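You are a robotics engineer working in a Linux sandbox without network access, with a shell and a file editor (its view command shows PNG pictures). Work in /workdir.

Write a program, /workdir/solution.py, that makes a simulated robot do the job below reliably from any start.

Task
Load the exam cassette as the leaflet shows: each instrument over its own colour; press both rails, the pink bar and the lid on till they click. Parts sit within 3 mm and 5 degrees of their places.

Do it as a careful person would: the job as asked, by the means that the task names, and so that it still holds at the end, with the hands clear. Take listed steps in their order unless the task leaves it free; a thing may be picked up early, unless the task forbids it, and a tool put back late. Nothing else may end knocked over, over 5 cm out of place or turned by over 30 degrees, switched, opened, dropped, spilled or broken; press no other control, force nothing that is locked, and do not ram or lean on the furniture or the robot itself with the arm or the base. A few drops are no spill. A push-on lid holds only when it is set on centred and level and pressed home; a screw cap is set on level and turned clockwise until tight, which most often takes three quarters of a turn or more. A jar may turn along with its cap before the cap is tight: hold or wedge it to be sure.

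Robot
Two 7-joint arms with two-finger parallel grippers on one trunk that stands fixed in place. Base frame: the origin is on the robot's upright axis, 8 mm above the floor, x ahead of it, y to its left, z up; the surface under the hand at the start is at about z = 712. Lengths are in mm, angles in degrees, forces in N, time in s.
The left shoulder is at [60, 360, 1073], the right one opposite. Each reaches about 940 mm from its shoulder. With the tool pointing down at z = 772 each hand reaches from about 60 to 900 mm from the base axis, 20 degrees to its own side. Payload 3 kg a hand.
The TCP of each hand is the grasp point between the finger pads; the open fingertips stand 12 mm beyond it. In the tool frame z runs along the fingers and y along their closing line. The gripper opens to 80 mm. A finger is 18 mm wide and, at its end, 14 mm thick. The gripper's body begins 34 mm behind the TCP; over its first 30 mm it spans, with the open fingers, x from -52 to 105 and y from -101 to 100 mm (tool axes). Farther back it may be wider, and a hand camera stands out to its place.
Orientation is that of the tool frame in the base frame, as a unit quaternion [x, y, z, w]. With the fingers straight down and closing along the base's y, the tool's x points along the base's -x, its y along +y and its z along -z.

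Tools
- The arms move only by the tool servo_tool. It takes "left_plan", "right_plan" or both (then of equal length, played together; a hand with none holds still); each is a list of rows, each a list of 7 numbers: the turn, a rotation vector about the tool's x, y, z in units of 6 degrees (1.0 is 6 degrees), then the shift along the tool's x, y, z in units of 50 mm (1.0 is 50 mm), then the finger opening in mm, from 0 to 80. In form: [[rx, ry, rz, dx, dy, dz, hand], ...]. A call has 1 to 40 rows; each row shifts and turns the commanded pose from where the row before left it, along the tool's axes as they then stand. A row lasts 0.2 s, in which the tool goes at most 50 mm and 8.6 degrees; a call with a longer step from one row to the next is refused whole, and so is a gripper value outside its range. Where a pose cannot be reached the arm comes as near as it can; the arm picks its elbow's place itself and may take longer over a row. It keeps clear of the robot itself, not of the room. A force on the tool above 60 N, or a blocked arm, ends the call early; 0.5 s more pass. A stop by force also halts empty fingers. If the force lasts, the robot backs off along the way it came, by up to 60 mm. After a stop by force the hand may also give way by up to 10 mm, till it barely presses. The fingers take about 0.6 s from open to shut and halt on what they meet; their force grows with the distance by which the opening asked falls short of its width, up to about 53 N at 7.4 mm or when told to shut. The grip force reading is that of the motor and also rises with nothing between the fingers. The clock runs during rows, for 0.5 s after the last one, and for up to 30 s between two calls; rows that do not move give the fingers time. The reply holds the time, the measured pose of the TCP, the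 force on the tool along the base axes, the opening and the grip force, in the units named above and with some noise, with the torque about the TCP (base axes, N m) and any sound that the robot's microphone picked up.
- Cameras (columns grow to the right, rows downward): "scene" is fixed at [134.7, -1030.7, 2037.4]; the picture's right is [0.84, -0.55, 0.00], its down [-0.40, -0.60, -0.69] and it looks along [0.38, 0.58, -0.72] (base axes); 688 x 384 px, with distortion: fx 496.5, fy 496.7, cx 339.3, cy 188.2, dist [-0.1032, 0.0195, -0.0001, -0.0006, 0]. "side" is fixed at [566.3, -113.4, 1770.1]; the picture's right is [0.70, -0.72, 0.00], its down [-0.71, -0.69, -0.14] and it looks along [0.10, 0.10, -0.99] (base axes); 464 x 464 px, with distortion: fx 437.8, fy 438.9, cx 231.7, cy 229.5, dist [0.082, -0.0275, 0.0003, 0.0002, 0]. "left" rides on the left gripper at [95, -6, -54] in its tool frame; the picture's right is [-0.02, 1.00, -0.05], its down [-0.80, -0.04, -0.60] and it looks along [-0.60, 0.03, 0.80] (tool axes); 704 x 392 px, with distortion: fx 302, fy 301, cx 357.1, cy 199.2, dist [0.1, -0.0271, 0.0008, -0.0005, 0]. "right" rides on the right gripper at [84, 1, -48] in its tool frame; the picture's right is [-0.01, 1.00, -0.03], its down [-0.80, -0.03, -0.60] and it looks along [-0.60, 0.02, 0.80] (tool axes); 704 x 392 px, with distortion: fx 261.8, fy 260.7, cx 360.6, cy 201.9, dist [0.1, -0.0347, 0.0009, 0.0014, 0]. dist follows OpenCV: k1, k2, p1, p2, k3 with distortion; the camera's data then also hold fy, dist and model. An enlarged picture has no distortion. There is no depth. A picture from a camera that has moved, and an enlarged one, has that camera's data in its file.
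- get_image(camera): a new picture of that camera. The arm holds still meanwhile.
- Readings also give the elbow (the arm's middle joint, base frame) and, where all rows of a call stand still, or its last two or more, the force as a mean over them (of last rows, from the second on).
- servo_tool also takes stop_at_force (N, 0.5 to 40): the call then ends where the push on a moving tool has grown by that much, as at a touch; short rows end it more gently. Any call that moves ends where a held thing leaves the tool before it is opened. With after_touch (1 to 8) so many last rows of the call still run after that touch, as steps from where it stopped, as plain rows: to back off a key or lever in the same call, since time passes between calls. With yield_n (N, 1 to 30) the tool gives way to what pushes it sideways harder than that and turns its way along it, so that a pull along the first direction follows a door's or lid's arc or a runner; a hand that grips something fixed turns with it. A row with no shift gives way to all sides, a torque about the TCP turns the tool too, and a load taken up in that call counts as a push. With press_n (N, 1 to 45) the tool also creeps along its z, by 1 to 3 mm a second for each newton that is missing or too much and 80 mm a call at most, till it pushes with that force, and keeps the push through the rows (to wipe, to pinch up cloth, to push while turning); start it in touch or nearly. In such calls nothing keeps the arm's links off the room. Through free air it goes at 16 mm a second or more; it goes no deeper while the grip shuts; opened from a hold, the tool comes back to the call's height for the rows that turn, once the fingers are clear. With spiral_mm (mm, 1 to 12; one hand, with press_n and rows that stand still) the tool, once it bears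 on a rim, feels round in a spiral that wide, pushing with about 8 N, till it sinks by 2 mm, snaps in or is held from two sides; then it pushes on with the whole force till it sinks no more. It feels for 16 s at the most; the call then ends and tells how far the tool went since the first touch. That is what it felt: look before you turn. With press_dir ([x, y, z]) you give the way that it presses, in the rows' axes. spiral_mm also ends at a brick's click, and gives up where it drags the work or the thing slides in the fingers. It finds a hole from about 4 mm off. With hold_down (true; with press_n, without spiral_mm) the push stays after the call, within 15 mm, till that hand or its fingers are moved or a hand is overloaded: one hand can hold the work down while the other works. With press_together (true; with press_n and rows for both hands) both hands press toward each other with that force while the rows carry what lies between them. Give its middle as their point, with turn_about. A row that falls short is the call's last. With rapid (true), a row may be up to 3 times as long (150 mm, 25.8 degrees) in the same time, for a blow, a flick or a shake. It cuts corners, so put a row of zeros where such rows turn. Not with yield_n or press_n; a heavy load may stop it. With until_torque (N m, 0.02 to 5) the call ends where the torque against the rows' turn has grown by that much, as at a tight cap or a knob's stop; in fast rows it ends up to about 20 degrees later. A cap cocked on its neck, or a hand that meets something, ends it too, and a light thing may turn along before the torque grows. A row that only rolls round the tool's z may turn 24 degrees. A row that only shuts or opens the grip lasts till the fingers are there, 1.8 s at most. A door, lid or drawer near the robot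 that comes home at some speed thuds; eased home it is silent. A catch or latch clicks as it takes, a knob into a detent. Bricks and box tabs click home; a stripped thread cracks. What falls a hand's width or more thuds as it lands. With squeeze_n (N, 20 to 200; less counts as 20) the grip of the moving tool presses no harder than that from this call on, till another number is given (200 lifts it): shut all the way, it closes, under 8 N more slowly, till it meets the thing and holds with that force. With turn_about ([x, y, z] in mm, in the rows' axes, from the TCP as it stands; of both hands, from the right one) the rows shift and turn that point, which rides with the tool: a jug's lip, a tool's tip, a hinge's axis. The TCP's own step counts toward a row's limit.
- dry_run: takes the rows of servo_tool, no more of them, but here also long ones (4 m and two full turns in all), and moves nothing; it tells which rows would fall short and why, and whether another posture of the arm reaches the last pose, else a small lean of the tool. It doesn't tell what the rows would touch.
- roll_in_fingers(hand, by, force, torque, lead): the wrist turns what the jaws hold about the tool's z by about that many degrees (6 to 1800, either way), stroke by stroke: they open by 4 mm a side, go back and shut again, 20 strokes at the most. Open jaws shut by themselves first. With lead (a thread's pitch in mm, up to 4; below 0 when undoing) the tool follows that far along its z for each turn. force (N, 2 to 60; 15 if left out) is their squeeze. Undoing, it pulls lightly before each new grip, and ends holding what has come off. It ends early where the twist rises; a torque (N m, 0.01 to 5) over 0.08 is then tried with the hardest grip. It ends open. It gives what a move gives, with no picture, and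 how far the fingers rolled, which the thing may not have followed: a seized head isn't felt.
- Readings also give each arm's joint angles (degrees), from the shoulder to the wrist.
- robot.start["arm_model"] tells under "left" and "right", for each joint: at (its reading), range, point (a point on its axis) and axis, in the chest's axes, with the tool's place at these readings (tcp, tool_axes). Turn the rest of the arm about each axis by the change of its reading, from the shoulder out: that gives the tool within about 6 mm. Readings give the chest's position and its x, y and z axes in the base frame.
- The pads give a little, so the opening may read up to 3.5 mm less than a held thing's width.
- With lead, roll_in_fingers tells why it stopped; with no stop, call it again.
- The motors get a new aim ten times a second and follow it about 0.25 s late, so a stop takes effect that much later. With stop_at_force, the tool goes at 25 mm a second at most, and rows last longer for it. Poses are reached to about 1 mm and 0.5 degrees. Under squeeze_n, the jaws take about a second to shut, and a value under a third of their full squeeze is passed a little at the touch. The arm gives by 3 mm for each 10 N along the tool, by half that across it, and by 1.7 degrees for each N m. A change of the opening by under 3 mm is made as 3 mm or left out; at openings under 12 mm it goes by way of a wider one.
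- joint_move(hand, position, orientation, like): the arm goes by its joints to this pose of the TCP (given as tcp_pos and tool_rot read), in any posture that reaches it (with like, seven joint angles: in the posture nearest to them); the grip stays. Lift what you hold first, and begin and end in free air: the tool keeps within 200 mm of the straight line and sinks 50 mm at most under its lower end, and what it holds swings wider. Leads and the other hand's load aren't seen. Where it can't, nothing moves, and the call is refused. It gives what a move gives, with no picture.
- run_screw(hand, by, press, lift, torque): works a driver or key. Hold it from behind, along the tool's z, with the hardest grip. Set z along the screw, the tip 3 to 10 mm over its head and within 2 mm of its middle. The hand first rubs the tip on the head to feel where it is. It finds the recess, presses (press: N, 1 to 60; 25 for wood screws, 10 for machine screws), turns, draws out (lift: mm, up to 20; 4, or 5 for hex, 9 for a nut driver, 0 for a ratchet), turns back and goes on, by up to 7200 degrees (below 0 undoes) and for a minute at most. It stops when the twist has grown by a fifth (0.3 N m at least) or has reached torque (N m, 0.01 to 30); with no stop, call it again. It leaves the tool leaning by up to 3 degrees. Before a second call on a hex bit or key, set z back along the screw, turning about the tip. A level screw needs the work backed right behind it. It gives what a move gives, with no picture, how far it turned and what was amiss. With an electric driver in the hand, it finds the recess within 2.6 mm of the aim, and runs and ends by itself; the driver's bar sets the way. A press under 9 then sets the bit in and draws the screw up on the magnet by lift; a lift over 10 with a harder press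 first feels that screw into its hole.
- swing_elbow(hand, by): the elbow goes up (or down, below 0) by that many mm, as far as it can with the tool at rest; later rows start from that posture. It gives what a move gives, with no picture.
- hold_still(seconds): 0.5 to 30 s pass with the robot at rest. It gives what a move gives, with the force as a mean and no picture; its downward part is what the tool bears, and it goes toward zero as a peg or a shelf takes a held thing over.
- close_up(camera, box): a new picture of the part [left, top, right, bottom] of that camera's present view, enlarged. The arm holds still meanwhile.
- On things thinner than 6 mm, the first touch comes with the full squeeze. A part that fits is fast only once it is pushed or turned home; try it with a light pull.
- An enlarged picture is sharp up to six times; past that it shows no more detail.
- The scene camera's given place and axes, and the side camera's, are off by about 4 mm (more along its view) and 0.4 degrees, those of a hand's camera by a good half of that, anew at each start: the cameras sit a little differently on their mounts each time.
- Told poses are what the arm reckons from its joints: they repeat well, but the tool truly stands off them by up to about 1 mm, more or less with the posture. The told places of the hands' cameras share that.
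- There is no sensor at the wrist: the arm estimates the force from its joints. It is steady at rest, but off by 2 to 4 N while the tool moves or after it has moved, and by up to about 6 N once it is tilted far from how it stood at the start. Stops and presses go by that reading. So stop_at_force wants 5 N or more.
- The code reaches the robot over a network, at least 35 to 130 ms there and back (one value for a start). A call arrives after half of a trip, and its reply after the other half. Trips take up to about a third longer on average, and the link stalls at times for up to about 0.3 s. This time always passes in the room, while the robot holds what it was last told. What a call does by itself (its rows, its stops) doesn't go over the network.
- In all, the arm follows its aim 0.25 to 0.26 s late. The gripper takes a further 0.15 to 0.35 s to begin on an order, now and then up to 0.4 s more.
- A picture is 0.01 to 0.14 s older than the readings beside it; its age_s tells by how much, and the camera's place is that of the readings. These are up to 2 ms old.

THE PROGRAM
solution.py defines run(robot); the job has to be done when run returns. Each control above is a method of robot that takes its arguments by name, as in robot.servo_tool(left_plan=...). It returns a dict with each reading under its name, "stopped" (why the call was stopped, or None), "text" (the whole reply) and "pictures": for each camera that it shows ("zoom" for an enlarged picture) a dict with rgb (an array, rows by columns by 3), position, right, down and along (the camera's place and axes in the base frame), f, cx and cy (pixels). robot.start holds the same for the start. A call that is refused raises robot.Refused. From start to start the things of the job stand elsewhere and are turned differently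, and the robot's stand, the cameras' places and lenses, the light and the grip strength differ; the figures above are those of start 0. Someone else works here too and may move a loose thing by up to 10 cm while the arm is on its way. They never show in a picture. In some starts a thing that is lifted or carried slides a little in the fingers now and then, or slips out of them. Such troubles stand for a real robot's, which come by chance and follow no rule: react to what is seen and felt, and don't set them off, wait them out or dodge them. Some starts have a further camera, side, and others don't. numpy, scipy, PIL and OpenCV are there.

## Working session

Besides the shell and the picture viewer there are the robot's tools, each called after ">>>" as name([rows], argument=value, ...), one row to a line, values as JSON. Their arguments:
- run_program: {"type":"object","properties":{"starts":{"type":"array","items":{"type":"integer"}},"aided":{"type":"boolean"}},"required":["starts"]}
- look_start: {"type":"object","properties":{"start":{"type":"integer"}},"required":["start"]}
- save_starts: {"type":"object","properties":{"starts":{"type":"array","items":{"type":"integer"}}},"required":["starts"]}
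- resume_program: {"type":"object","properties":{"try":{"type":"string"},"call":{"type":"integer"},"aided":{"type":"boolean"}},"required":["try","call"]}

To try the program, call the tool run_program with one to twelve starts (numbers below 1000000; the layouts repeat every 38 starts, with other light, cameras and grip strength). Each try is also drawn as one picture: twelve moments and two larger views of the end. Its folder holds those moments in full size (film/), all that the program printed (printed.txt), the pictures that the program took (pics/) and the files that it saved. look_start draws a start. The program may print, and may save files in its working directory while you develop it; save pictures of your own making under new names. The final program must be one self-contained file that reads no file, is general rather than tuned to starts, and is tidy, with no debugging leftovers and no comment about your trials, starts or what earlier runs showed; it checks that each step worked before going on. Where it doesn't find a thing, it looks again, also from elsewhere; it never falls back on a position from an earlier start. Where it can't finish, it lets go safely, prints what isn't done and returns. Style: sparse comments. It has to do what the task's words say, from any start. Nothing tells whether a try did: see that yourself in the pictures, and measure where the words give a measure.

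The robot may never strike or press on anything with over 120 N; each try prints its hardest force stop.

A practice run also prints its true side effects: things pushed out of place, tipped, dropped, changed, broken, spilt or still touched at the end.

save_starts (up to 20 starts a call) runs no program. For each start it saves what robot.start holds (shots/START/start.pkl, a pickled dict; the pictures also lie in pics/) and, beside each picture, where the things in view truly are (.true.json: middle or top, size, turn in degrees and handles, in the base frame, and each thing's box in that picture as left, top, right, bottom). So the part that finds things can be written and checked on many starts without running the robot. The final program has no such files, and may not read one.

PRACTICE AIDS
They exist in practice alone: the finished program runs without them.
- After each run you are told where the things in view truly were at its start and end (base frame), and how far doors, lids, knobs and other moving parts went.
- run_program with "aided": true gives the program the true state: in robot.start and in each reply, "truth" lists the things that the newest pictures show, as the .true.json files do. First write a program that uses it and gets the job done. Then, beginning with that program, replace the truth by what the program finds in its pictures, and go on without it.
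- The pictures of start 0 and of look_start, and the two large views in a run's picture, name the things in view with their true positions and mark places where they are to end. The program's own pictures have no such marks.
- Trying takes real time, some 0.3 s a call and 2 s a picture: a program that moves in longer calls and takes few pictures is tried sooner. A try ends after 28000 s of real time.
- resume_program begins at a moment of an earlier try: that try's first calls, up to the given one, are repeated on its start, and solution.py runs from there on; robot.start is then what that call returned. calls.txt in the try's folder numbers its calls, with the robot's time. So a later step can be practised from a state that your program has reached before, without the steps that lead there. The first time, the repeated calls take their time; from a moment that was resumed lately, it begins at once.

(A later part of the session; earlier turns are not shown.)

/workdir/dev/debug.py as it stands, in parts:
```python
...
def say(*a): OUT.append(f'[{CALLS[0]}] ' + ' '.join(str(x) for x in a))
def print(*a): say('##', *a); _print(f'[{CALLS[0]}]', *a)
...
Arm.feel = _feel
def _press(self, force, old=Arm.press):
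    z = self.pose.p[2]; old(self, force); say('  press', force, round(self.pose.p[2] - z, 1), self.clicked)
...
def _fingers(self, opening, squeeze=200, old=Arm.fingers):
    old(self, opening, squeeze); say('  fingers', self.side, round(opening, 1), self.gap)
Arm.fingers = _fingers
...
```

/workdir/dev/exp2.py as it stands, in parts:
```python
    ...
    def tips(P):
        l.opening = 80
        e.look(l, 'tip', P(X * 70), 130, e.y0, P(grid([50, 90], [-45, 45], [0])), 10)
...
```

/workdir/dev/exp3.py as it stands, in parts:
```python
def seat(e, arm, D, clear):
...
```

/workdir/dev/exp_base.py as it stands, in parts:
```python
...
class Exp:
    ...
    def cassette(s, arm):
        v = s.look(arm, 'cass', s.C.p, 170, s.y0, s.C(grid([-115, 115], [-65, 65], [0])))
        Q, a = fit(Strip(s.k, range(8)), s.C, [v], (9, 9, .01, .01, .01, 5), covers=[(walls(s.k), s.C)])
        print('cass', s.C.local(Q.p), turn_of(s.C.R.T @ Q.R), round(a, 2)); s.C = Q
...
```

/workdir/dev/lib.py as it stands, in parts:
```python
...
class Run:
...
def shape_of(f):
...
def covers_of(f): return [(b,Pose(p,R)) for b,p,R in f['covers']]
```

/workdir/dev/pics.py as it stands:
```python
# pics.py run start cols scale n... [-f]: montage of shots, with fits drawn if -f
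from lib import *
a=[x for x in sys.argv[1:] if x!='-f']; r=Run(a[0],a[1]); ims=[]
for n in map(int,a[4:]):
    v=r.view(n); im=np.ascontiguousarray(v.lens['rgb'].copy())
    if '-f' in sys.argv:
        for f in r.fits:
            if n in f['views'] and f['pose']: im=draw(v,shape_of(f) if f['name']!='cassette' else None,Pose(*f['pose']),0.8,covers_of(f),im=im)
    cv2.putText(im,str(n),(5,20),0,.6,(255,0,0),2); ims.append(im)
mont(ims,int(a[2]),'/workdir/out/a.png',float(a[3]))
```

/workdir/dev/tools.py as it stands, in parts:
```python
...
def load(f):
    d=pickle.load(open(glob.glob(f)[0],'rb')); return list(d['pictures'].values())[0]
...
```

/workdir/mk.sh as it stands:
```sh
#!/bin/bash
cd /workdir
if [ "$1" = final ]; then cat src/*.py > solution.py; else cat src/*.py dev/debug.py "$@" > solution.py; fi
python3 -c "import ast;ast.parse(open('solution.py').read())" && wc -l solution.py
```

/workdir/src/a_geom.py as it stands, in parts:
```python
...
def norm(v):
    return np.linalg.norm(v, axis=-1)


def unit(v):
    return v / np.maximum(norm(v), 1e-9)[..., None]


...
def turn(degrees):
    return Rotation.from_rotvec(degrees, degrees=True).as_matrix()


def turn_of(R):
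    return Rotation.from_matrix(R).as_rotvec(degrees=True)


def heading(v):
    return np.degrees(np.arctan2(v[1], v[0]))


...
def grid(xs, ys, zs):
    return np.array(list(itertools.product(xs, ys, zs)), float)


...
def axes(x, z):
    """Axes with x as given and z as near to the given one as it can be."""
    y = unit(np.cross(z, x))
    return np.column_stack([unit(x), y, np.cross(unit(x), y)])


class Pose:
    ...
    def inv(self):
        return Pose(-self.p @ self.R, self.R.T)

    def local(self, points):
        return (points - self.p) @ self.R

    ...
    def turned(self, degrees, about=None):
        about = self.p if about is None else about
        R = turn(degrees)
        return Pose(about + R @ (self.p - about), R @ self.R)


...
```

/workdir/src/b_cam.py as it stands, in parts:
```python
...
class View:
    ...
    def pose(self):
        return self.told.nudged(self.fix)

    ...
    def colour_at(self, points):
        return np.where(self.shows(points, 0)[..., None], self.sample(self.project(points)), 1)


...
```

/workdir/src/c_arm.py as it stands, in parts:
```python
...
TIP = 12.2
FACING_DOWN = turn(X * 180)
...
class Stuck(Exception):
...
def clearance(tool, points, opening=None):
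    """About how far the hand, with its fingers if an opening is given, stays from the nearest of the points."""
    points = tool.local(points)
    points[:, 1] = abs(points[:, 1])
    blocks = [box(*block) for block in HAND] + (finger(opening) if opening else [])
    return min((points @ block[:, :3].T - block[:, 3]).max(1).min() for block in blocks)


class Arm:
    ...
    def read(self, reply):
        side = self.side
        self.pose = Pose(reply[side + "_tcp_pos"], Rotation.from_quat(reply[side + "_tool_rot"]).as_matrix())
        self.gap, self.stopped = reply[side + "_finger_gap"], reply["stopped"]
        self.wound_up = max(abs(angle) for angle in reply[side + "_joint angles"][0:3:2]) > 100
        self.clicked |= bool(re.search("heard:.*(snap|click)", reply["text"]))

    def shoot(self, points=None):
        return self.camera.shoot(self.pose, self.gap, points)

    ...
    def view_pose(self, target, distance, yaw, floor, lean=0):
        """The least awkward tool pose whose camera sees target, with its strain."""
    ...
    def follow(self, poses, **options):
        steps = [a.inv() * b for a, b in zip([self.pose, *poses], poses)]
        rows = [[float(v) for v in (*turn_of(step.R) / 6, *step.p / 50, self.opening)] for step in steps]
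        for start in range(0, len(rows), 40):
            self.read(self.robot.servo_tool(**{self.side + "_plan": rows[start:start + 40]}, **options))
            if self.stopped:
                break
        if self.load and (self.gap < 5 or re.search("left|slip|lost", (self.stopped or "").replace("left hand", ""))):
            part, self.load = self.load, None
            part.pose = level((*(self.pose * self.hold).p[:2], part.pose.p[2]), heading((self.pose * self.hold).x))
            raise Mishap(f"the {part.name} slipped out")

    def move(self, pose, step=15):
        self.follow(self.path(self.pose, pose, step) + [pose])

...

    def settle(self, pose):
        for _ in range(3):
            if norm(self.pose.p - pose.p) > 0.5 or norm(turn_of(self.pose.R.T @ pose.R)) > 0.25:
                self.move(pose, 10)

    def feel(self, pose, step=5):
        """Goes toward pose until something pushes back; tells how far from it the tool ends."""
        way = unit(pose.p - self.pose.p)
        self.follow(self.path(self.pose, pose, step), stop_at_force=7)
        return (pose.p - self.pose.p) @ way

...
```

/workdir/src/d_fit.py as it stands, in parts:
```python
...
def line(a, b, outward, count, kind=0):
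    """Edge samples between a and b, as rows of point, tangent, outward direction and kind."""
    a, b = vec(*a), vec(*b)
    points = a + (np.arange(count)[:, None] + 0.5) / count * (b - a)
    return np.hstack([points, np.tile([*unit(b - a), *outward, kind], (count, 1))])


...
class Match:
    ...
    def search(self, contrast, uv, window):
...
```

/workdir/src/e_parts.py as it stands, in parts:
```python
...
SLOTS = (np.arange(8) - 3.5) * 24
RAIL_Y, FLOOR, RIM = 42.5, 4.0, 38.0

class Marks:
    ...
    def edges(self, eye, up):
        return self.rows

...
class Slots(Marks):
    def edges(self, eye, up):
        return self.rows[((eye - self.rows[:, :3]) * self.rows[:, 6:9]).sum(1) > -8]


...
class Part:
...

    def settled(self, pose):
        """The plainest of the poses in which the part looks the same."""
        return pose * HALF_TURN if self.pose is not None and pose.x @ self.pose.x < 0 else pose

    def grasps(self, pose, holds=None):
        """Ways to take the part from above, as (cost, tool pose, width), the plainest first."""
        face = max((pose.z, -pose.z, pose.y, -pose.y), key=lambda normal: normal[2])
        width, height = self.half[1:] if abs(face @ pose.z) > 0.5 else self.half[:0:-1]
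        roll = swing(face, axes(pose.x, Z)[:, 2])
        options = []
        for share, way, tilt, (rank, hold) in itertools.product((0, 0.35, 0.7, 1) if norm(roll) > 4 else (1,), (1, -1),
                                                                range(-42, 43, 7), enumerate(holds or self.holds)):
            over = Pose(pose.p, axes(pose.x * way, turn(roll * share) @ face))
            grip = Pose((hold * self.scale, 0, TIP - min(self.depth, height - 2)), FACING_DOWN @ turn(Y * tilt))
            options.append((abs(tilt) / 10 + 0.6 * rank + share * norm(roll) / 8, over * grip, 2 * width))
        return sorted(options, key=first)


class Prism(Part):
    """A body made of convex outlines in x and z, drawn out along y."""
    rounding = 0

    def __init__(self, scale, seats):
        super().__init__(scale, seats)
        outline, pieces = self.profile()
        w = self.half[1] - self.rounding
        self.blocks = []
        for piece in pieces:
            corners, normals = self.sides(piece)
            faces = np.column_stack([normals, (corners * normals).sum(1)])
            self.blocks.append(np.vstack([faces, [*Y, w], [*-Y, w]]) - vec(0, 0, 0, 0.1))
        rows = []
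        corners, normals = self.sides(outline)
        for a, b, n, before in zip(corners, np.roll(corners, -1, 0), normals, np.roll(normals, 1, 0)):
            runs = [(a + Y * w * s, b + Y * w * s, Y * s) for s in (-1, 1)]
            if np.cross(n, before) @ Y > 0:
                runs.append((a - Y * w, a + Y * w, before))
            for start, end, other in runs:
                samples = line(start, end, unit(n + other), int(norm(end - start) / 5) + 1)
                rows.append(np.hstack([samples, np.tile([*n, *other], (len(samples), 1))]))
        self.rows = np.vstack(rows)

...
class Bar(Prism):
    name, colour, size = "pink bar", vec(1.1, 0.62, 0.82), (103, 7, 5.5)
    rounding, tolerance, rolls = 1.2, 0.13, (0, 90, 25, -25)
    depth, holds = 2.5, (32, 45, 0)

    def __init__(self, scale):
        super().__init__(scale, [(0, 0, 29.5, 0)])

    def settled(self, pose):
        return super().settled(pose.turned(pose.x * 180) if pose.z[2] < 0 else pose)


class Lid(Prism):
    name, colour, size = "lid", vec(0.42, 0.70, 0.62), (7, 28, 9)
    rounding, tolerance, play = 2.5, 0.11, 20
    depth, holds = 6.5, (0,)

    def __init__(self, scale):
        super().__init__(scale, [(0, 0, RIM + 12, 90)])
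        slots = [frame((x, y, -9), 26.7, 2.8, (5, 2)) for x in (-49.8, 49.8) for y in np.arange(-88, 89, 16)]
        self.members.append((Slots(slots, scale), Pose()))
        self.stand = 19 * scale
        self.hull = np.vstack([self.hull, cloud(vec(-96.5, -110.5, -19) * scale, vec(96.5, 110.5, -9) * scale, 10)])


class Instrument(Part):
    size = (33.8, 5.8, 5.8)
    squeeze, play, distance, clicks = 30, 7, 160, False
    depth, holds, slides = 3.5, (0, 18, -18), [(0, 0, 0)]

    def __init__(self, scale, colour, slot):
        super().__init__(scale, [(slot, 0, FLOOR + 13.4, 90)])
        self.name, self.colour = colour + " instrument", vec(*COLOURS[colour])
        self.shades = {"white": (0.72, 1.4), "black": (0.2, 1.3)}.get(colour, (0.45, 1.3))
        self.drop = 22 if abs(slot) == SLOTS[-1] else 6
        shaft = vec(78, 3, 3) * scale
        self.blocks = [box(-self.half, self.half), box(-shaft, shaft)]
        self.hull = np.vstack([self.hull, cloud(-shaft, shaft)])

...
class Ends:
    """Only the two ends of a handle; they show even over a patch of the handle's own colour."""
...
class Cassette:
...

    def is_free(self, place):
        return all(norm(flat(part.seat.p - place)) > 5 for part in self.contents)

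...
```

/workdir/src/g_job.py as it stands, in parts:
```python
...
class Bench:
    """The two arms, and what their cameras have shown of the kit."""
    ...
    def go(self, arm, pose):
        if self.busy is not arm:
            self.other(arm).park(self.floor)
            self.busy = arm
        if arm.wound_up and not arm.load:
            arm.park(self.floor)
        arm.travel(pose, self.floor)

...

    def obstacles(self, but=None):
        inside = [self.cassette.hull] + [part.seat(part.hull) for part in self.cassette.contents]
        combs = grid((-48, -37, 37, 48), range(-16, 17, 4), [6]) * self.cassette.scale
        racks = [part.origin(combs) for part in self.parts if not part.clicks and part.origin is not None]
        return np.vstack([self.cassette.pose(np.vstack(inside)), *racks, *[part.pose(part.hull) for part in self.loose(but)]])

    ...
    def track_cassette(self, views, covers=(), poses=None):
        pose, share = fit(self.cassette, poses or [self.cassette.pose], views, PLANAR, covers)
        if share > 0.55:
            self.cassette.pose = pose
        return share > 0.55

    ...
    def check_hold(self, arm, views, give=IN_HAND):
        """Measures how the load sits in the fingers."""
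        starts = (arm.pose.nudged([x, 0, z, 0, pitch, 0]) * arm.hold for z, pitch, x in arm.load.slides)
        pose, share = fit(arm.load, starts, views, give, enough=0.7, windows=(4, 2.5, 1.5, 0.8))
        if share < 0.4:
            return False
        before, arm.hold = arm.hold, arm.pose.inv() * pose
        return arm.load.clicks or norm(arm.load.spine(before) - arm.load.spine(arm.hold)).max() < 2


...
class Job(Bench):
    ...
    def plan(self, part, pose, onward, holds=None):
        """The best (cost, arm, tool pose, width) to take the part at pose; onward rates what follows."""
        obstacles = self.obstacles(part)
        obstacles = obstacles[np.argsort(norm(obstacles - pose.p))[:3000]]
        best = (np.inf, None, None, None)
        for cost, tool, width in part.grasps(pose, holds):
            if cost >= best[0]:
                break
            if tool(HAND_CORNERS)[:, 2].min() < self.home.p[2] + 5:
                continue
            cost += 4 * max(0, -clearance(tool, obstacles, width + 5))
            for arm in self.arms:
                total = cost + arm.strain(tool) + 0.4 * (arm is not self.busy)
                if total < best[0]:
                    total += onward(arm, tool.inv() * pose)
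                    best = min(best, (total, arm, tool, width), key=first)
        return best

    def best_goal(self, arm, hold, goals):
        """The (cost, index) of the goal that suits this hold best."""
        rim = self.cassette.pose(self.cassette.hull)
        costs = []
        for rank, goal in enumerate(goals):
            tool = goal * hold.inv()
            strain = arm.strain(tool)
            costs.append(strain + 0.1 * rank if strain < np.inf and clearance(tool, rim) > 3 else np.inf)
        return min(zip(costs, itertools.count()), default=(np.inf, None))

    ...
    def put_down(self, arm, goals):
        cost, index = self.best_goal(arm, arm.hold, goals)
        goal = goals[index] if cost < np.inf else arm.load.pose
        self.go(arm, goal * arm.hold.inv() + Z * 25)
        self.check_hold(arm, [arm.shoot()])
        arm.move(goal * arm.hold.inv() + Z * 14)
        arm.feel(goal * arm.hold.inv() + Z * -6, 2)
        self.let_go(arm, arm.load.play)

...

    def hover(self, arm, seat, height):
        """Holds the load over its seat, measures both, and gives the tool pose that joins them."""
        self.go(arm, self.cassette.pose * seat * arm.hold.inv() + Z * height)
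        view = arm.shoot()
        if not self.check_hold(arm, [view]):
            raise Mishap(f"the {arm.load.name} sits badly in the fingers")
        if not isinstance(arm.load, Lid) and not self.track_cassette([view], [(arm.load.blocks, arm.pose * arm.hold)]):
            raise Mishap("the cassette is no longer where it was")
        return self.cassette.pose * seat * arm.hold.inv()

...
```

```bash
cd /workdir && python3 - <<'EOF'
s=open('src/c_arm.py').read()
a=s.index("    def settle(self, pose):"); b=s.index("    def feel(")
s=s[:a]+'''    def settle(self, pose, within=0.4):
        """Homes in on pose. The arm ignores tiny steps, so each correction goes by way of a larger one."""
        for attempt in range(16):
            shift, degrees = pose.p - self.pose.p, turn_of(pose.R @ self.pose.R.T)
            askew = abs(degrees[2]) > within or norm(degrees) > 0.6
            if attempt and not askew and abs(shift @ pose.y) < within and norm(shift) < 0.8:
                return
            gain = 1 if attempt < 2 else 0.4
            goal = self.pose.turned(degrees * gain * askew) + shift * gain
            self.follow([goal.turned(Z * 1.4 * askew) + Z * (3 + max(0, -shift[2])), goal])

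'''+s[b:]
open('src/c_arm.py','w').write(s)
s=open('src/g_job.py').read()
s=s.replace('''        self.check_hold(arm, [arm.shoot()])
        arm.settle(self.cassette.pose * seat * arm.hold.inv() + Z * (arm.pose.p - tool.p)[2])
''','''        height = (arm.pose.p - tool.p)[2] + (1.5 if arm.stopped else 0)
        tool = self.measure(arm, seat, (self.cassette.pose * seat)(grid((-55, 55), (-45, 45), (0, height))))
        arm.settle(tool + Z * height, 0.15)
''')
s=s.replace('''    def hover(self, arm, seat, height):
        """Holds the load over its seat, measures both, and gives the tool pose that joins them."""
        self.go(arm, self.cassette.pose * seat * arm.hold.inv() + Z * height)
        view = arm.shoot()
''','''    def hover(self, arm, seat, height):
        self.go(arm, self.cassette.pose * seat * arm.hold.inv() + Z * height)
        return self.measure(arm, seat)

    def measure(self, arm, seat, points=None):
        """Measures the load and its seat, and gives the tool pose that joins them."""
        view = arm.shoot(points)
''')
open('src/g_job.py','w').write(s)
s=open('dev/debug.py').read()
s=s.replace("def _press(","""def _settle(self, pose, within=0.4, old=Arm.settle):
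    n = CALLS[0]; old(self, pose, within); say('  settle', CALLS[0] - n, ' '.join(f'{v:.2f}' for v in (*pose.local(self.pose.p), turn_of(self.pose.R @ pose.R.T)[2])))
Arm.settle = _settle
def _press(""")
s=s.replace("old(self, opening, squeeze); say('  fingers', self.side, round(opening, 1), self.gap)","p = self.pose; old(self, opening, squeeze); say('  fingers', self.side, round(opening, 1), self.gap, p.local(self.pose.p), turn_of(self.pose.R @ p.R.T))")
open('dev/debug.py','w').write(s)
EOF
cat > dev/x_roll.py <<'EOF'
def _review(self):
    C = self.cassette.pose; k = self.cassette.scale; rows = []
    arm = self.arms[0]; arm.opening = 80
    target = C((0, -68 * k, 17.4 * k)); ims = []
    for s in (-1, 1):
        self.go(arm, arm.view_pose(target + C.x * s * 95 + C.y * 55, 230, heading(C.y), self.floor)[1])
        v = arm.shoot(); self.track_cassette([v]); P = self.cassette.pose
        v = arm.shoot(P(grid((-100, 100), (-85, -45), [17]) * k))
        A, B = np.meshgrid(np.arange(-95, 95, 1 / 9), np.arange(-48, -82, -1 / 9))
        ims.append(v.colour_at(P(np.stack([A, B, 0 * A + 17.4], -1) * k)).mean(-1))
    im = np.clip(np.stack([ims[0], ims[1], ims[1]], -1) * 230, 0, 255).astype(np.uint8)
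    cv2.imwrite('tips.png', im)
    v = arm.shoot(P(grid((-100, -50), (50, 90), [17]) * k)); cv2.imwrite('mirror.png', cv2.resize(v.lens['rgb'][::-1, ::-1, ::-1], (240, len(im) // 2)))
    raise Stuck('experiment over')
Job.review = _review
EOF
cat > dev/tips.py <<'EOF'
import sys,glob,cv2,numpy as np
ims=[]
for d in sorted(glob.glob(f'/workdir/runs/{sys.argv[1]}_start*/tips.png')):
    a=cv2.imread(d); m=cv2.imread(d.replace('tips','mirror')); a[-len(m):,:200]=m[:,:200]; cv2.putText(a,d.split('/')[-2],(5,20),0,.6,(0,255,255),2); ims.append(a)
cv2.imwrite('/workdir/out/a.png',np.vstack(ims))
EOF
./mk.sh dev/x_roll.py
```

```text
1483 solution.py
```

>>> run_program(starts=[49,41,45], aided=true)

```text
start 49: the program ran to its end; ended at 506 s after 346 calls; force stops 0; side effects: none; picture: runs/019_start49/film.png
truly, at the start (base frame, mm): mouth mirror middle [777.0, 207.0, 741.0], turned -92.0 degrees; sickle explorer middle [770.0, 300.0, 741.0], turned -92.0 degrees; pocket gauge middle [764.0, 146.0, 741.0], turned -92.0 degrees; gum curette middle [771.0, 331.0, 741.0], turned -92.0 degrees; spoon excavator middle [768.0, 269.0, 741.0], turned -92.0 degrees; amalgam packer middle [765.0, 176.0, 741.0], turned -92.0 degrees; liner applicator middle [772.0, 362.0, 741.0], turned -92.0 degrees; composite paddle middle [767.0, 238.0, 741.0], turned -92.0 degrees; notched rail middle [615.0, -249.0, 737.0], turned 88.0 degrees; notched rail middle [660.0, -250.0, 737.0], turned -92.0 degrees; hold-down bar middle [551.0, 34.0, 726.0], turned -91.0 degrees; slotted cassette lid middle [793.0, -255.0, 741.0], turned -92.0 degrees; exam cassette middle [773.0, -1.0, 746.0], turned -92.0 degrees; cassette set-up board middle [750.0,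 0.0, 733.0], turned -92.0 degrees
truly, at the end (base frame, mm): mouth mirror middle [663.0, 80.0, 744.0], turned -6.0 degrees; sickle explorer middle [651.0, 59.0, 744.0], turned -92.0 degrees; pocket gauge middle [652.0, 36.0, 744.0], turned -91.0 degrees; gum curette middle [651.0, 14.0, 744.0], turned -91.0 degrees; spoon excavator middle [650.0, -9.0, 744.0], turned -91.0 degrees; amalgam packer middle [650.0, -31.0, 744.0], turned -91.0 degrees; liner applicator middle [648.0, -53.0, 744.0], turned -91.0 degrees; composite paddle middle [649.0, -76.0, 744.0], turned -91.0 degrees; notched rail middle [689.0, 2.0, 741.0], turned 89.0 degrees; notched rail middle [610.0, 3.0, 741.0], turned -91.0 degrees; hold-down bar middle [626.0, 224.0, 733.0], turned -92.0 degrees; slotted cassette lid middle [793.0, -255.0, 741.0], turned -92.0 degrees
[342] Stopped: experiment over. Not done: pink bar, lid.

start 41: the program ran to its end; ended at 626 s after 384 calls; force stops 0; side effects: none; picture: runs/019_start41/film.png
truly, at the start (base frame, mm): mouth mirror middle [807.0, 66.0, 735.0], turned -91.0 degrees; sickle explorer middle [799.0, 160.0, 735.0], turned -91.0 degrees; pocket gauge middle [795.0, 3.0, 735.0], turned -91.0 degrees; gum curette middle [800.0, 192.0, 735.0], turned -91.0 degrees; spoon excavator middle [798.0, 129.0, 735.0], turned -91.0 degrees; amalgam packer middle [796.0, 34.0, 735.0], turned -91.0 degrees; liner applicator middle [800.0, 223.0, 735.0], turned -91.0 degrees; composite paddle middle [797.0, 97.0, 735.0], turned -91.0 degrees; notched rail middle [629.0, -487.0, 728.0], turned 90.0 degrees; notched rail middle [692.0, -401.0, 731.0], turned -91.0 degrees; hold-down bar middle [646.0, -151.0, 727.0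], turned -91.0 degrees; slotted cassette lid middle [827.0, -405.0, 735.0], turned -91.0 degrees; cassette set-up board middle [781.0, -146.0, 727.0], turned -91.0 degrees; exam cassette middle [805.0, -147.0, 740.0], turned -91.0 degrees
truly, at the end (base frame, mm): mouth mirror middle [695.0, -64.0, 739.0], turned -91.0 degrees; sickle explorer middle [683.0, -87.0, 739.0], turned -92.0 degrees; pocket gauge middle [680.0, -110.0, 739.0], turned -91.0 degrees; gum curette middle [680.0, -133.0, 739.0], turned -92.0 degrees; spoon excavator middle [679.0, -155.0, 739.0], turned -92.0 degrees; amalgam packer middle [679.0, -178.0, 739.0], turned -92.0 degrees; liner applicator middle [678.0, -201.0, 739.0], turned -92.0 degrees; composite paddle middle [676.0, -224.0, 739.0], turned -92.0 degrees; notched rail middle [639.0, -143.0, 735.0], turned 88.0 degrees; notched rail middle [720.0, -145.0, 735.0], turned -92.0 degrees; hold-down bar middle [654.0, 81.0, 727.0], turned -92.0 degrees; slotted cassette lid middle [827.0, -405.0, 735.0], turned -91.0 degrees; exam cassette middle [680.0, -144.0, 740.0], turned -92.0 degrees
[78] Trying again: the rail slipped out.
[380] Stopped: experiment over. Not done: pink bar, lid.

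start 45: the program ran to its end; ended at 490 s after 334 calls; force stops 0; side effects: none; picture: runs/019_start45/film.png
truly, at the start (base frame, mm): mouth mirror middle [791.0, 315.0, 732.0], turned -88.0 degrees; sickle explorer middle [776.0, 444.0, 732.0], turned 92.0 degrees; pocket gauge middle [782.0, 250.0, 732.0], turned -88.0 degrees; gum curette middle [777.0, 412.0, 732.0], turned -88.0 degrees; spoon excavator middle [778.0, 379.0, 732.0], turned -88.0 degrees; amalgam packer middle [781.0, 282.0, 732.0], turned -88.0 degrees; liner applicator middle [775.0, 476.0, 732.0], turned -88.0 degrees; composite paddle middle [779.0, 347.0, 732.0], turned -88.0 degrees; notched rail middle [653.0, -174.0, 728.0], turned 92.0 degrees; notched rail middle [700.0, -172.0, 728.0], turned -88.0 degrees; hold-down bar middle [658.0, 80.0, 724.0], turned 86.0 degrees; slotted cassette lid middle [840.0, -168.0, 733.0], turned -88.0 degrees; cassette set-up board middle [777.0, 96.0, 724.0], turned -88.0 degrees; exam cassette middle [802.0, 96.0, 738.0], turned -88.0 degrees
truly, at the end (base frame, mm): mouth mirror middle [686.0, 176.0, 736.0], turned -89.0 degrees; sickle explorer middle [677.0, 153.0, 736.0], turned 92.0 degrees; pocket gauge middle [677.0, 129.0, 736.0], turned -89.0 degrees; gum curette middle [676.0, 105.0, 736.0], turned -88.0 degrees; spoon excavator middle [679.0, 82.0, 736.0], turned -89.0 degrees; amalgam packer middle [679.0, 58.0, 736.0], turned -88.0 degrees; liner applicator middle [679.0, 34.0, 736.0], turned -89.0 degrees; composite paddle middle [680.0, 11.0, 736.0], turned -89.0 degrees; notched rail middle [718.0, 95.0, 732.0], turned 92.0 degrees; notched rail middle [634.0, 92.0, 732.0], turned -88.0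 degrees; hold-down bar middle [633.0, 322.0, 724.0], turned 92.0 degrees; slotted cassette lid middle [840.0, -168.0, 733.0], turned -88.0 degrees
[330] Stopped: experiment over. Not done: pink bar, lid.
```

```bash
cd /workdir && python3 dev/tips.py 019; grep -h -B3 -A1 "let_go.*instr" runs/019_start41/trace.txt | grep -v -e let_go -e "--" | sed 's/  */ /g' | cut -c1-100 | head -32
```

```text
[183] fit check_hold red instrument [183] 1.00 x1 [-0.1 -0.1 0.4] [-0. 0.2 0.1]
[183] fit track_cassette cassette [183] 0.91 x1 [-0.3 0.3 0. ] [ 0. -0. 0.]
[187] settle 4 -0.38 0.13 0.32 0.07
[188] fingers left 14.3 14.2 [-0.1 0. 0. ] [0. 0. 0.]
[207] fit check_hold orange instrument [207] 1.00 x1 [-0.8 0. 0.2] [ 0. 0.3 -0. ]
[207] fit track_cassette cassette [207] 0.93 x1 [-0.6 0. 0. ] [ 0. -0. -0.]
[211] settle 4 -0.03 -0.12 -0.33 0.12
[212] fingers left 14.1 14.0 [ 0. -0. 0.1] [0. 0. 0.]
[233] fit check_hold yellow instrument [233] 0.97 x1 [-0.6 0.1 0.5] [ 0. -0.3 0. ]
[233] fit track_cassette cassette [233] 0.79 x1 [-0.1 0.1 -0. ] [-0. 0. 0.]
[234] settle 1 0.41 0.01 -0.08 -0.12
[235] fingers right 14.3 14.2 [0. 0. 0.] [0. 0. 0.]
[255] fit check_hold green instrument [255] 0.82 x1 [ 0.5 -0.1 -0.1] [ 0. -0. 0.1]
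[255] fit track_cassette cassette [255] 0.93 x1 [-0.3 0.3 0. ] [-0. -0. 0.]
[256] settle 1 0.04 0.13 -0.38 0.07
[257] fingers left 14.3 14.2 [ 0.1 -0.6 0.1] [ 0. -0. -0.5]
[279] fit check_hold blue instrument [279] 0.91 x1 [-0.2 0. -0.1] [0. 0.2 0. ]
[279] fit track_cassette cassette [279] 0.87 x1 [-0.6 0.5 0. ] [-0. -0. -0.2]
[285] settle 6 -0.34 0.05 -0.38 0.12
[286] fingers left 14.3 14.2 [0.8 0.3 0.4] [ 0. 0.1 -0. ]
[308] fit check_hold purple instrument [308] 0.95 x1 [-0.1 0. -0. ] [0. 0.3 0. ]
[308] fit track_cassette cassette [308] 0.85 x1 [-0.1 0.3 0. ] [-0. -0. -0.1]
[310] settle 2 0.37 0.07 0.27 -0.11
[311] fingers left 14.3 14.2 [ 0.2 -0. 0.3] [0. 0. 0.]
[334] fit check_hold black instrument [334] 0.91 x1 [0. 0. 0.2] [ 0. -0.2 0. ]
[334] fit track_cassette cassette [334] 0.77 x1 [-0.1 0.7 0. ] [-0. -0. -0.2]
[339] settle 5 0.08 0.12 0.12 -0.02
[340] fingers left 14.3 14.2 [-0.1 0.1 0. ] [0. 0. 0.]
[362] fit check_hold white instrument [362] 0.85 x1 [-0.3 -0. -0. ] [-0. -0.5 0. ]
[362] fit track_cassette cassette [362] 0.85 x1 [ 0.1 -0.1 0. ] [0. 0. 0.]
[365] settle 3 0.14 0.06 -0.55 0.13
[366] fingers left 14.3 14.2 [-0.1 0. 0. ] [0. 0. 0.]
```

View /workdir/out/a.png

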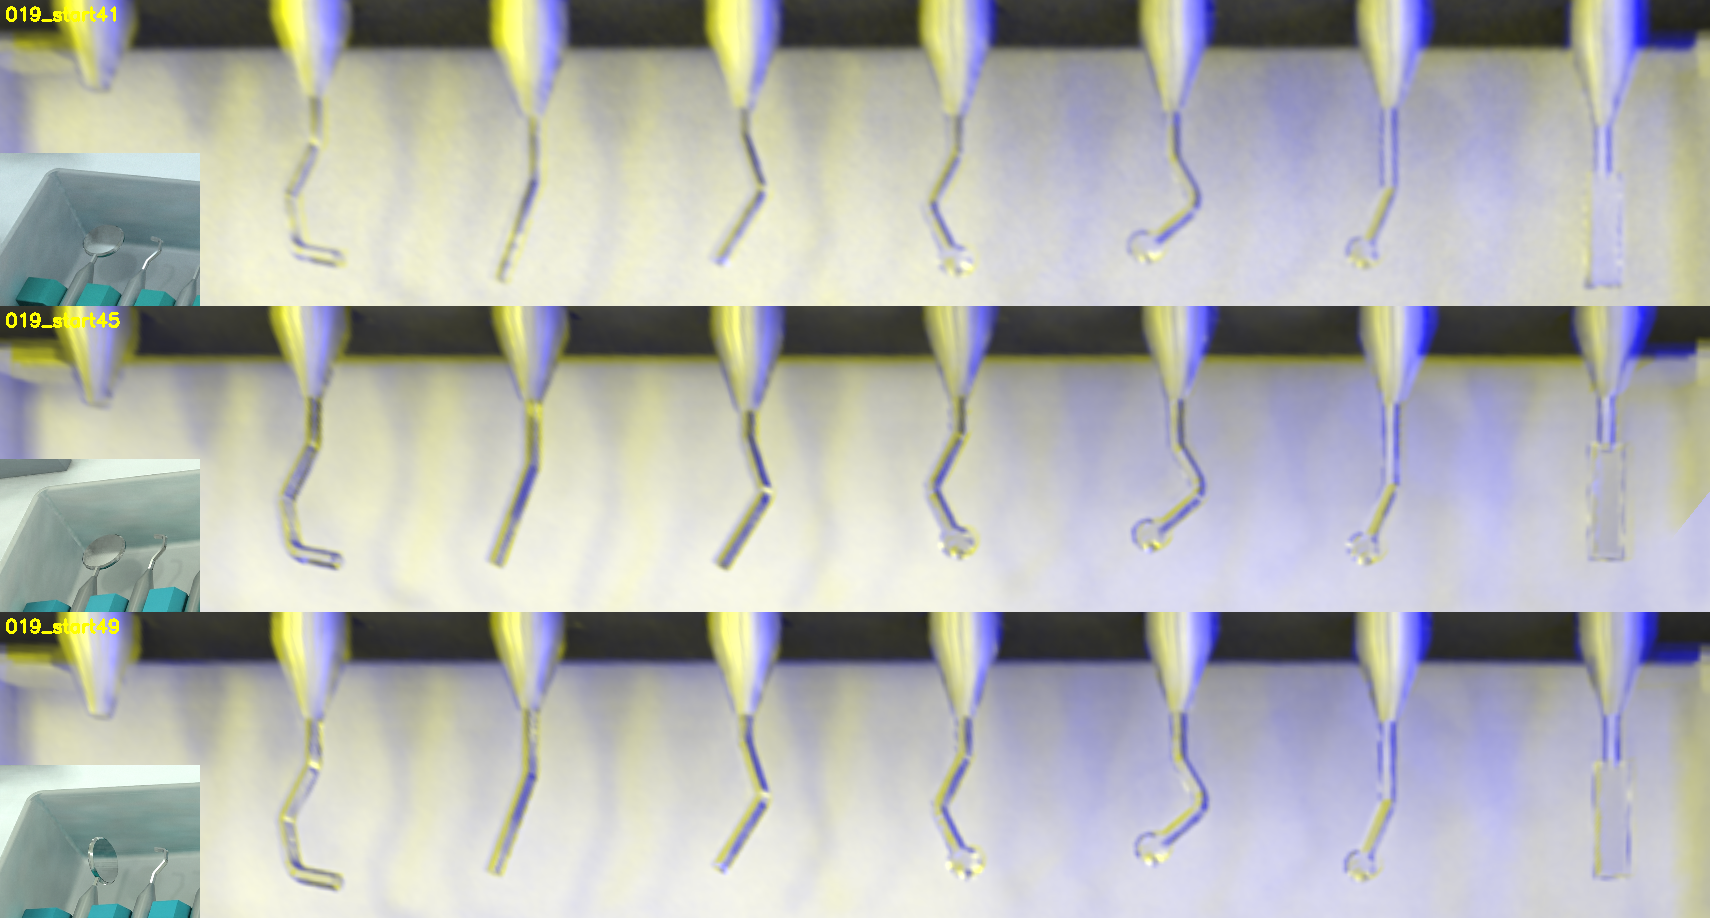

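```bash
cd /workdir && grep -B5 -A9 "slipped out" runs/019_start41/trace.txt | sed 's/  */ /g' | cut -c1-250; echo; grep -B6 -A3 "sits badly" runs/017_start40/trace.txt | sed 's/  */ /g' | cut -c1-150; echo;  grep -A22 "^\[39[0-9]\] pick pink\|^\[40[0-9]\] pick pink" runs/017_start40/trace.txt | sed 's/  */ /g' | cut -c1-130;  grep -B3 -A1 "let_go red" runs/019_start49/trace.txt | sed 's/  */ /g' | cut -c1-130
```

```text
[72] fit pick rail [72] 0.98 x1 [-0.3 0. 0.1] [ 0. -0. 0.]
[74] feel right pick -0.2 [ 0. 0.5 -0.2]
[75] fingers right 0 17.3 [-0.4 0.9 0.3] [0. 0. 0.]
[77] fit check_hold rail [77] 0.89 x1 [ 0.7 -0.2 -0. ] [ 0.2 -0.1 0.3]
[78] text right ['stopped in row 7 (right hand): the held thing left the tool; the commanded pose is now the measured one'] gap 0.0
[78] ## Trying again: the rail slipped out.
[82] fit track_cassette cassette [82] 0.93 x1 [-0.2 -0.3 -0. ] [0. 0. 0.]
[82] fetch_cassette True [ 0.1 -125.8 -0. ] yaw -0 tilt 0
[86] fit inspect rail [84, 86] 0.98 x4 [-40. 10.4 0.1] [90. -4.9 -5. ]
[90] fit inspect rail [88, 90] 0.98 x1 [-0.1 -0.7 0. ] [ 0.7 -0. -0. ]
[90] fit inspect rail [88, 90] 0.87 x1 [-0.1 0.5 0.2] [ 1.3 0.1 -0. ]
[90] is_seated rail False [289.9 -1.2 -7.8] [90.4 9. 8.7]
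[90] turn_up rail
[90] pick rail [ 289.8 -168.7 5.1] yaw 191 tilt 91 cost 0.6 right lean 0 yaw 100 at [-68.6 -0. 8.5]
[92] fit pick rail [92] 1.00 x1 [0.3 0. 0.2] [-0. 0. -0.]

[341] is_seated white instrument False [-316.8 109.7 -4.2] [-0. -1.5 -0. ]
[341] pick white instrument [-239.8 -15.2 12.1] yaw 90 tilt 2 cost 5.1 right lean 30 yaw 184 at [10.8 0. 15.7]
[345] fit pick white instrument [345] 0.86 x1 [ 1.4 -0.9 0. ] [ 0. 0. -0.]
[347] feel right pick -0.4 [ 0.3 0.9 -0.3]
[348] fingers right 0 10.4
[350] fit check_hold white instrument [350] 0.94 x1 [-0.3 -0.1 1.6] [-0. 1.4 -0. ]
[350] ## Trying again: the white instrument sits badly in the fingers.
[352] fit check_hold white instrument [352] 0.60 x1 [0.5 0. 0.6] [ 0. -0.2 0. ]
[354] feel right put_down 9.5 STOP [ 0.3 -0.1 9.5]
[354] let_go white instrument [-239.4 -15.3 15.6] yaw 90 tilt 2

[398] pick pink bar [-220.7 -154.7 6.5] yaw 180 tilt 0 cost 0.1 right lean 0 yaw 94 at [-30. -0. 9.7]
[400] fit pick pink bar [400] 0.99 x1 [-0.4 0.2 0. ] [ 0. -0. 0.]
[402] feel right pick -0.2 [ 0.1 1. -0.2]
[403] fingers right 0 12.0
[405] fit check_hold pink bar [405] 0.81 x1 [-4.3 0.3 -4.6] [-0.1 5.1 -0. ]
[405] fit track_cassette cassette [405] 0.83 x1 [-0.7 -0.6 0. ] [-0. -0. 0.1]
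[409] feel right press_in 9.7 STOP [0.5 0.9 9.7]
[411] fit check_hold pink bar [411] 0.85 x1 [-1.2 -0.4 -0.5] [ 0.1 -3.2 -0. ]
[411] fit track_cassette cassette [411] 0.87 x1 [0.3 0.5 0. ] [ 0. -0. -0.1]
[415] feel right press_in 7.6 STOP [0.4 0.3 7.6]
[417] fit check_hold pink bar [417] 0.86 x1 [1.5 0.3 0.8] [-0.1 -2.8 0.1]
[417] fit track_cassette cassette [417] 0.86 x1 [ 0.1 -0.3 0. ] [0. 0. 0.]
[421] feel right press_in 6.9 STOP [-0.1 0.5 6.9]
[422] press 12 -0.4 False
[423] press 20 -0.1 False
[424] press 30 -0.3 False
[425] press 38 0.1 False
[426] press 45 -0.1 False
[427] press 45 -0.1 False
[428] press 2 0.3 False
[430] fit check_hold pink bar [430] 0.80 x1 [ 2.7 -0.1 1.5] [ 0. -2.9 -0.1]
[430] fit track_cassette cassette [430] 0.84 x1 [0. 1. 0.] [ 0. -0. -0.2]
[434] feel right press_in 6.6 STOP [-0.5 -0. 6.6]
[138] fit check_hold red instrument [138] 0.80 x1 [-0.1 0. -0. ] [-0. -0.1 -0. ]
[138] fit track_cassette cassette [138] 0.91 x1 [-0.1 -0.2 -0. ] [-0. -0. -0.]
[140] settle 2 -0.32 -0.14 -0.48 0.05
[140] let_go red instrument [ -77.8 -124.5 42.5] yaw 91 tilt 0
[141] fingers left 13.9 14.1 [ 0.1 -0. 0.1] [0. 0. 0.]
```

```bash
cd /workdir && export OMP_NUM_THREADS=1; python3 dev/pics.py 017 40 2 1 400 405 411 430 -f
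```

```text
(no output)
```

View /workdir/out/a.png

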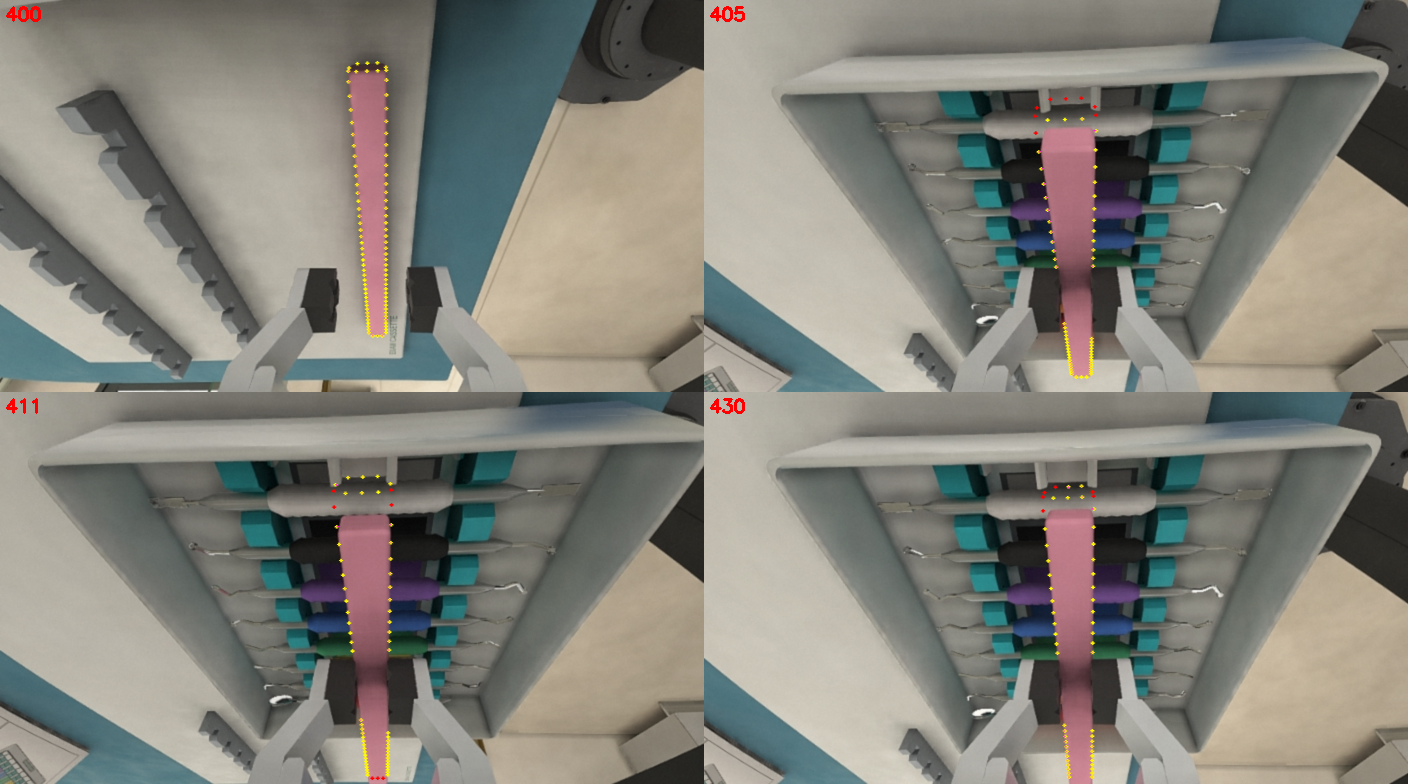

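```bash
cd /workdir && python3 - <<'EOF'
s=open('src/c_arm.py').read()
s=s.replace('''re.search("left|slip|lost", (self.stopped or "").replace("left hand", ""))''','''"left the tool" in (self.stopped or "")''').replace("self.gap < 5 or","self.gap < 4 or")
s=s.replace("max(0, -shift[2])), goal])","max(0, -shift[2])), goal, goal, goal])")
open('src/c_arm.py','w').write(s)

s=open('src/e_parts.py').read()
s=s.replace('''            grip = Pose((hold * self.scale, 0, TIP - min(self.depth, height - 2)), FACING_DOWN @ turn(Y * tilt))
            options.append((abs(tilt) / 10 + 0.6 * rank + share * norm(roll) / 8, over * grip, 2 * width))
        return sorted(options, key=first)
''','''            grip, gap = self.grip(hold, FACING_DOWN @ turn(Y * tilt), min(self.depth, height - 2), 2 * width)
            options.append((abs(tilt) / 10 + 0.6 * rank + share * norm(roll) / 8, over * grip, gap))
        return sorted(options, key=first)

    def grip(self, hold, R, depth, width):
        return Pose((hold * self.scale, 0, TIP - depth), R), width
''')
s=s.replace('''    rounding = 0

''','''    rounding, samples_across = 0, 3

''')
s=s.replace('''                samples = line(start, end, unit(n + other), int(norm(end - start) / 5) + 1)
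''','''                count = self.samples_across if other is before else int(norm(end - start) / 5) + 1
                samples = line(start, end, unit(n + other), count)
''')
s=s.replace("    rounding, tolerance, rolls = 1.2, 0.13, (0, 90, 25, -25)","    rounding, samples_across, tolerance, rolls = 1.2, 20, 0.13, (0, 90, 25, -25)")
s=s.replace("    rounding, tolerance, play = 2.5, 0.11, 20","    rounding, samples_across, tolerance, play = 2.5, 10, 0.11, 20")
s=s.replace('''    squeeze, play, distance, clicks = 30, 7, 160, False
    depth, holds, slides = 3.5, (0, 18, -18), [(0, 0, 0)]
''','''    squeeze, play, distance, drop, clicks = 30, 7, 160, 6, False
    depth, holds, slides = 3.5, (0, 18, -18, -NECK, NECK), grid([0], [0], (0, 6, -6, 12, -12))
''')
s=s.replace("RAIL_Y, FLOOR, RIM = 42.5, 4.0, 38.0","RAIL_Y, NECK, FLOOR, RIM = 42.5, 50.5, 4.0, 38.0")
s=s.replace('''        self.drop = 22 if abs(slot) == SLOTS[-1] else 6
''','''        if abs(slot) == SLOTS[-1]:
            self.holds = (-NECK,) if colour == "red" else (-NECK, NECK)
''')
s=s.replace('''    def settled(self, pose):
        return super().settled(Pose(pose.p, axes(pose.x, Z)))
''','''    def settled(self, pose):
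        return super().settled(Pose(pose.p, axes(pose.x, Z)))

    def grip(self, hold, R, depth, width):
        """Beside a wall the fingers only have room if they hold the thin neck, which they do with their edges."""
        if abs(hold) < NECK:
            return super().grip(hold, R, depth, width)
        return Pose(X * hold * self.scale, R) * Pose((6 * np.sign(hold), 0, depth - TIP)), 7.2 * self.scale
''')
open('src/e_parts.py','w').write(s)

s=open('src/g_job.py').read()
s=s.replace('''        pose, share = fit(arm.load, starts, views, give, enough=0.7, windows=(4, 2.5, 1.5, 0.8))
        if share < 0.4:
''','''        shape = arm.load if arm.load.clicks else Ends(arm.load)
        pose, share = fit(shape, starts, views, give, enough=0.75, windows=(4, 2.5, 1.5, 0.8))
        if share < (0.5 if arm.load.clicks else 0.25):
''').replace(".max() < 2\n",".max() < 3\n")
s=s.replace('''    def obstacles(self, but=None):
        inside = [self.cassette.hull] + [part.seat(part.hull) for part in self.cassette.contents]
''','''    def obstacles(self, but=None):
''').replace("self.cassette.pose(np.vstack(inside)), *racks,","self.cassette.rim(), self.cassette.filling(), *racks,")
s=s.replace("rim = self.cassette.pose(self.cassette.hull)","rim = self.cassette.rim()")
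s=s.replace('''        obstacles = self.obstacles(part)
        height = next((h for h in range(1, 30) if clearance(tool + Z * h, obstacles, arm.gap + 4) > 0.8), 30)
        arm.feel(tool + Z * height)
''','''        filling = self.cassette.filling()
        height = next((h for h in range(30, 0, -1) if clearance(tool + Z * (h - 1), filling, arm.gap + 4) < 0.8), 1)
        off_the_wall = -self.cassette.pose.x * seat.p[0] / 40 * (arm.gap < 9)
        arm.move(arm.pose + off_the_wall)
        arm.feel(tool + Z * height + off_the_wall)
''')
open('src/g_job.py','w').write(s)
s=open('src/e_parts.py').read()
s=s.replace('''    def is_free(self, place):''','''    def rim(self):
        return self.pose(self.hull)

    def filling(self):
        return self.pose(np.vstack([Z * FLOOR] + [part.seat(part.hull) for part in self.contents]))

    def is_free(self, place):''')
open('src/e_parts.py','w').write(s)
EOF
cat > dev/refit.py <<'EOF'
# refit.py run who name: repeats logged fits with the present code
from lib import *
for d in sorted(glob.glob(f'/workdir/runs/{sys.argv[1]}_start*')):
    r=Run(*d.split('/')[-1].split('_start'))
    for f in r.fits:
        if f['who']==sys.argv[2] and sys.argv[3] in f['name']:
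            V=[r.view(n) for n in f['views']]; sh=shape_of(f); S=[Pose(*p) for p in f['starts']]
            if f['who']=='check_hold':
                class A: load=sh; pose=V[0].tool; hold=V[0].tool.inv()*S[0]
                old=fit; res=[]
                def fit(*a,**k): res.append(old(*a,**k)); return res[-1]
                Bench.check_hold(None,A,V,f['give']); fit=old; p,s=res[0]
            else: p,s=fit(sh,S,V,f['give'],covers_of(f),**f['kw'])
            e=S[0].inv()*p if p else Pose()
            print(d[-7:],f['views'],f['name'][:6],f"{f['share']:.2f}->{s:.2f}",e.p.round(1),turn_of(e.R).round(1))
EOF
export OMP_NUM_THREADS=1; python3 dev/refit.py '01[67]' check_hold pink | head -9;  python3 dev/plan.py | grep -E -e "----|[lr](2|3|4).*pin|[A-Z]" | cut -c1-116; ./mk.sh dev/x_roll.py
```

```text
 2 [ 812. -134.] 4 red l 7/1.1 ora l 0/0.1 yel l 7/1.5 gre l 7/1.5 blu l14/2.2 pur r14/3.0 bla l21/4.3 whi r14/2.1 p
 3 [ 808. -156.] -2 red l 7/1.2 ora l 0/0.1 yel l14/2.1 gre l 7/1.4 blu l14/2.1 pur l21/2.9 bla l14/3.8 whi l21/2.5 
17 [840. -61.] 5 red l 7/1.2 ora l 0/0.1 yel l 7/1.4 gre l 0/0.7 blu l 7/1.3 pur l14/1.9 bla l21/2.9 whi l14/1.8 pin
18 [ 820. -114.] 3 red l 7/1.2 ora l 0/0.1 yel l 7/1.5 gre l 0/0.7 blu l 7/1.5 pur l14/2.2 bla l 7/3.6 whi l21/2.5 p
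20 [ 783. -276.] -4 red l 7/1.5 ora r14/2.6 yel r 0/0.5 gre r21/4.6 blu r14/1.9 pur r 0/0.5 bla r21/3.9 whi r 7/1.6 
29 [ 760. -276.] -6 red l 7/1.1 ora l14/1.6 yel r 0/0.5 gre r 7/3.2 blu r14/2.4 pur r 0/0.5 bla r28/5.2 whi r 7/1.4 
34 [843. -94.] 9 red l 7/1.1 ora l 0/0.1 yel l 7/1.5 gre l 7/1.5 blu l14/2.7 pur l14/3.5 bla l21/4.8 whi r28/4.0 pin
1502 solution.pyTraceback (most recent call last):
  File "/workdir/dev/refit.py", line 12, in <module>
    Bench.check_hold(None,A,V,f['give']); fit=old; p,s=res[0]
                                                       ~~~^^^
IndexError: list index out of range
```

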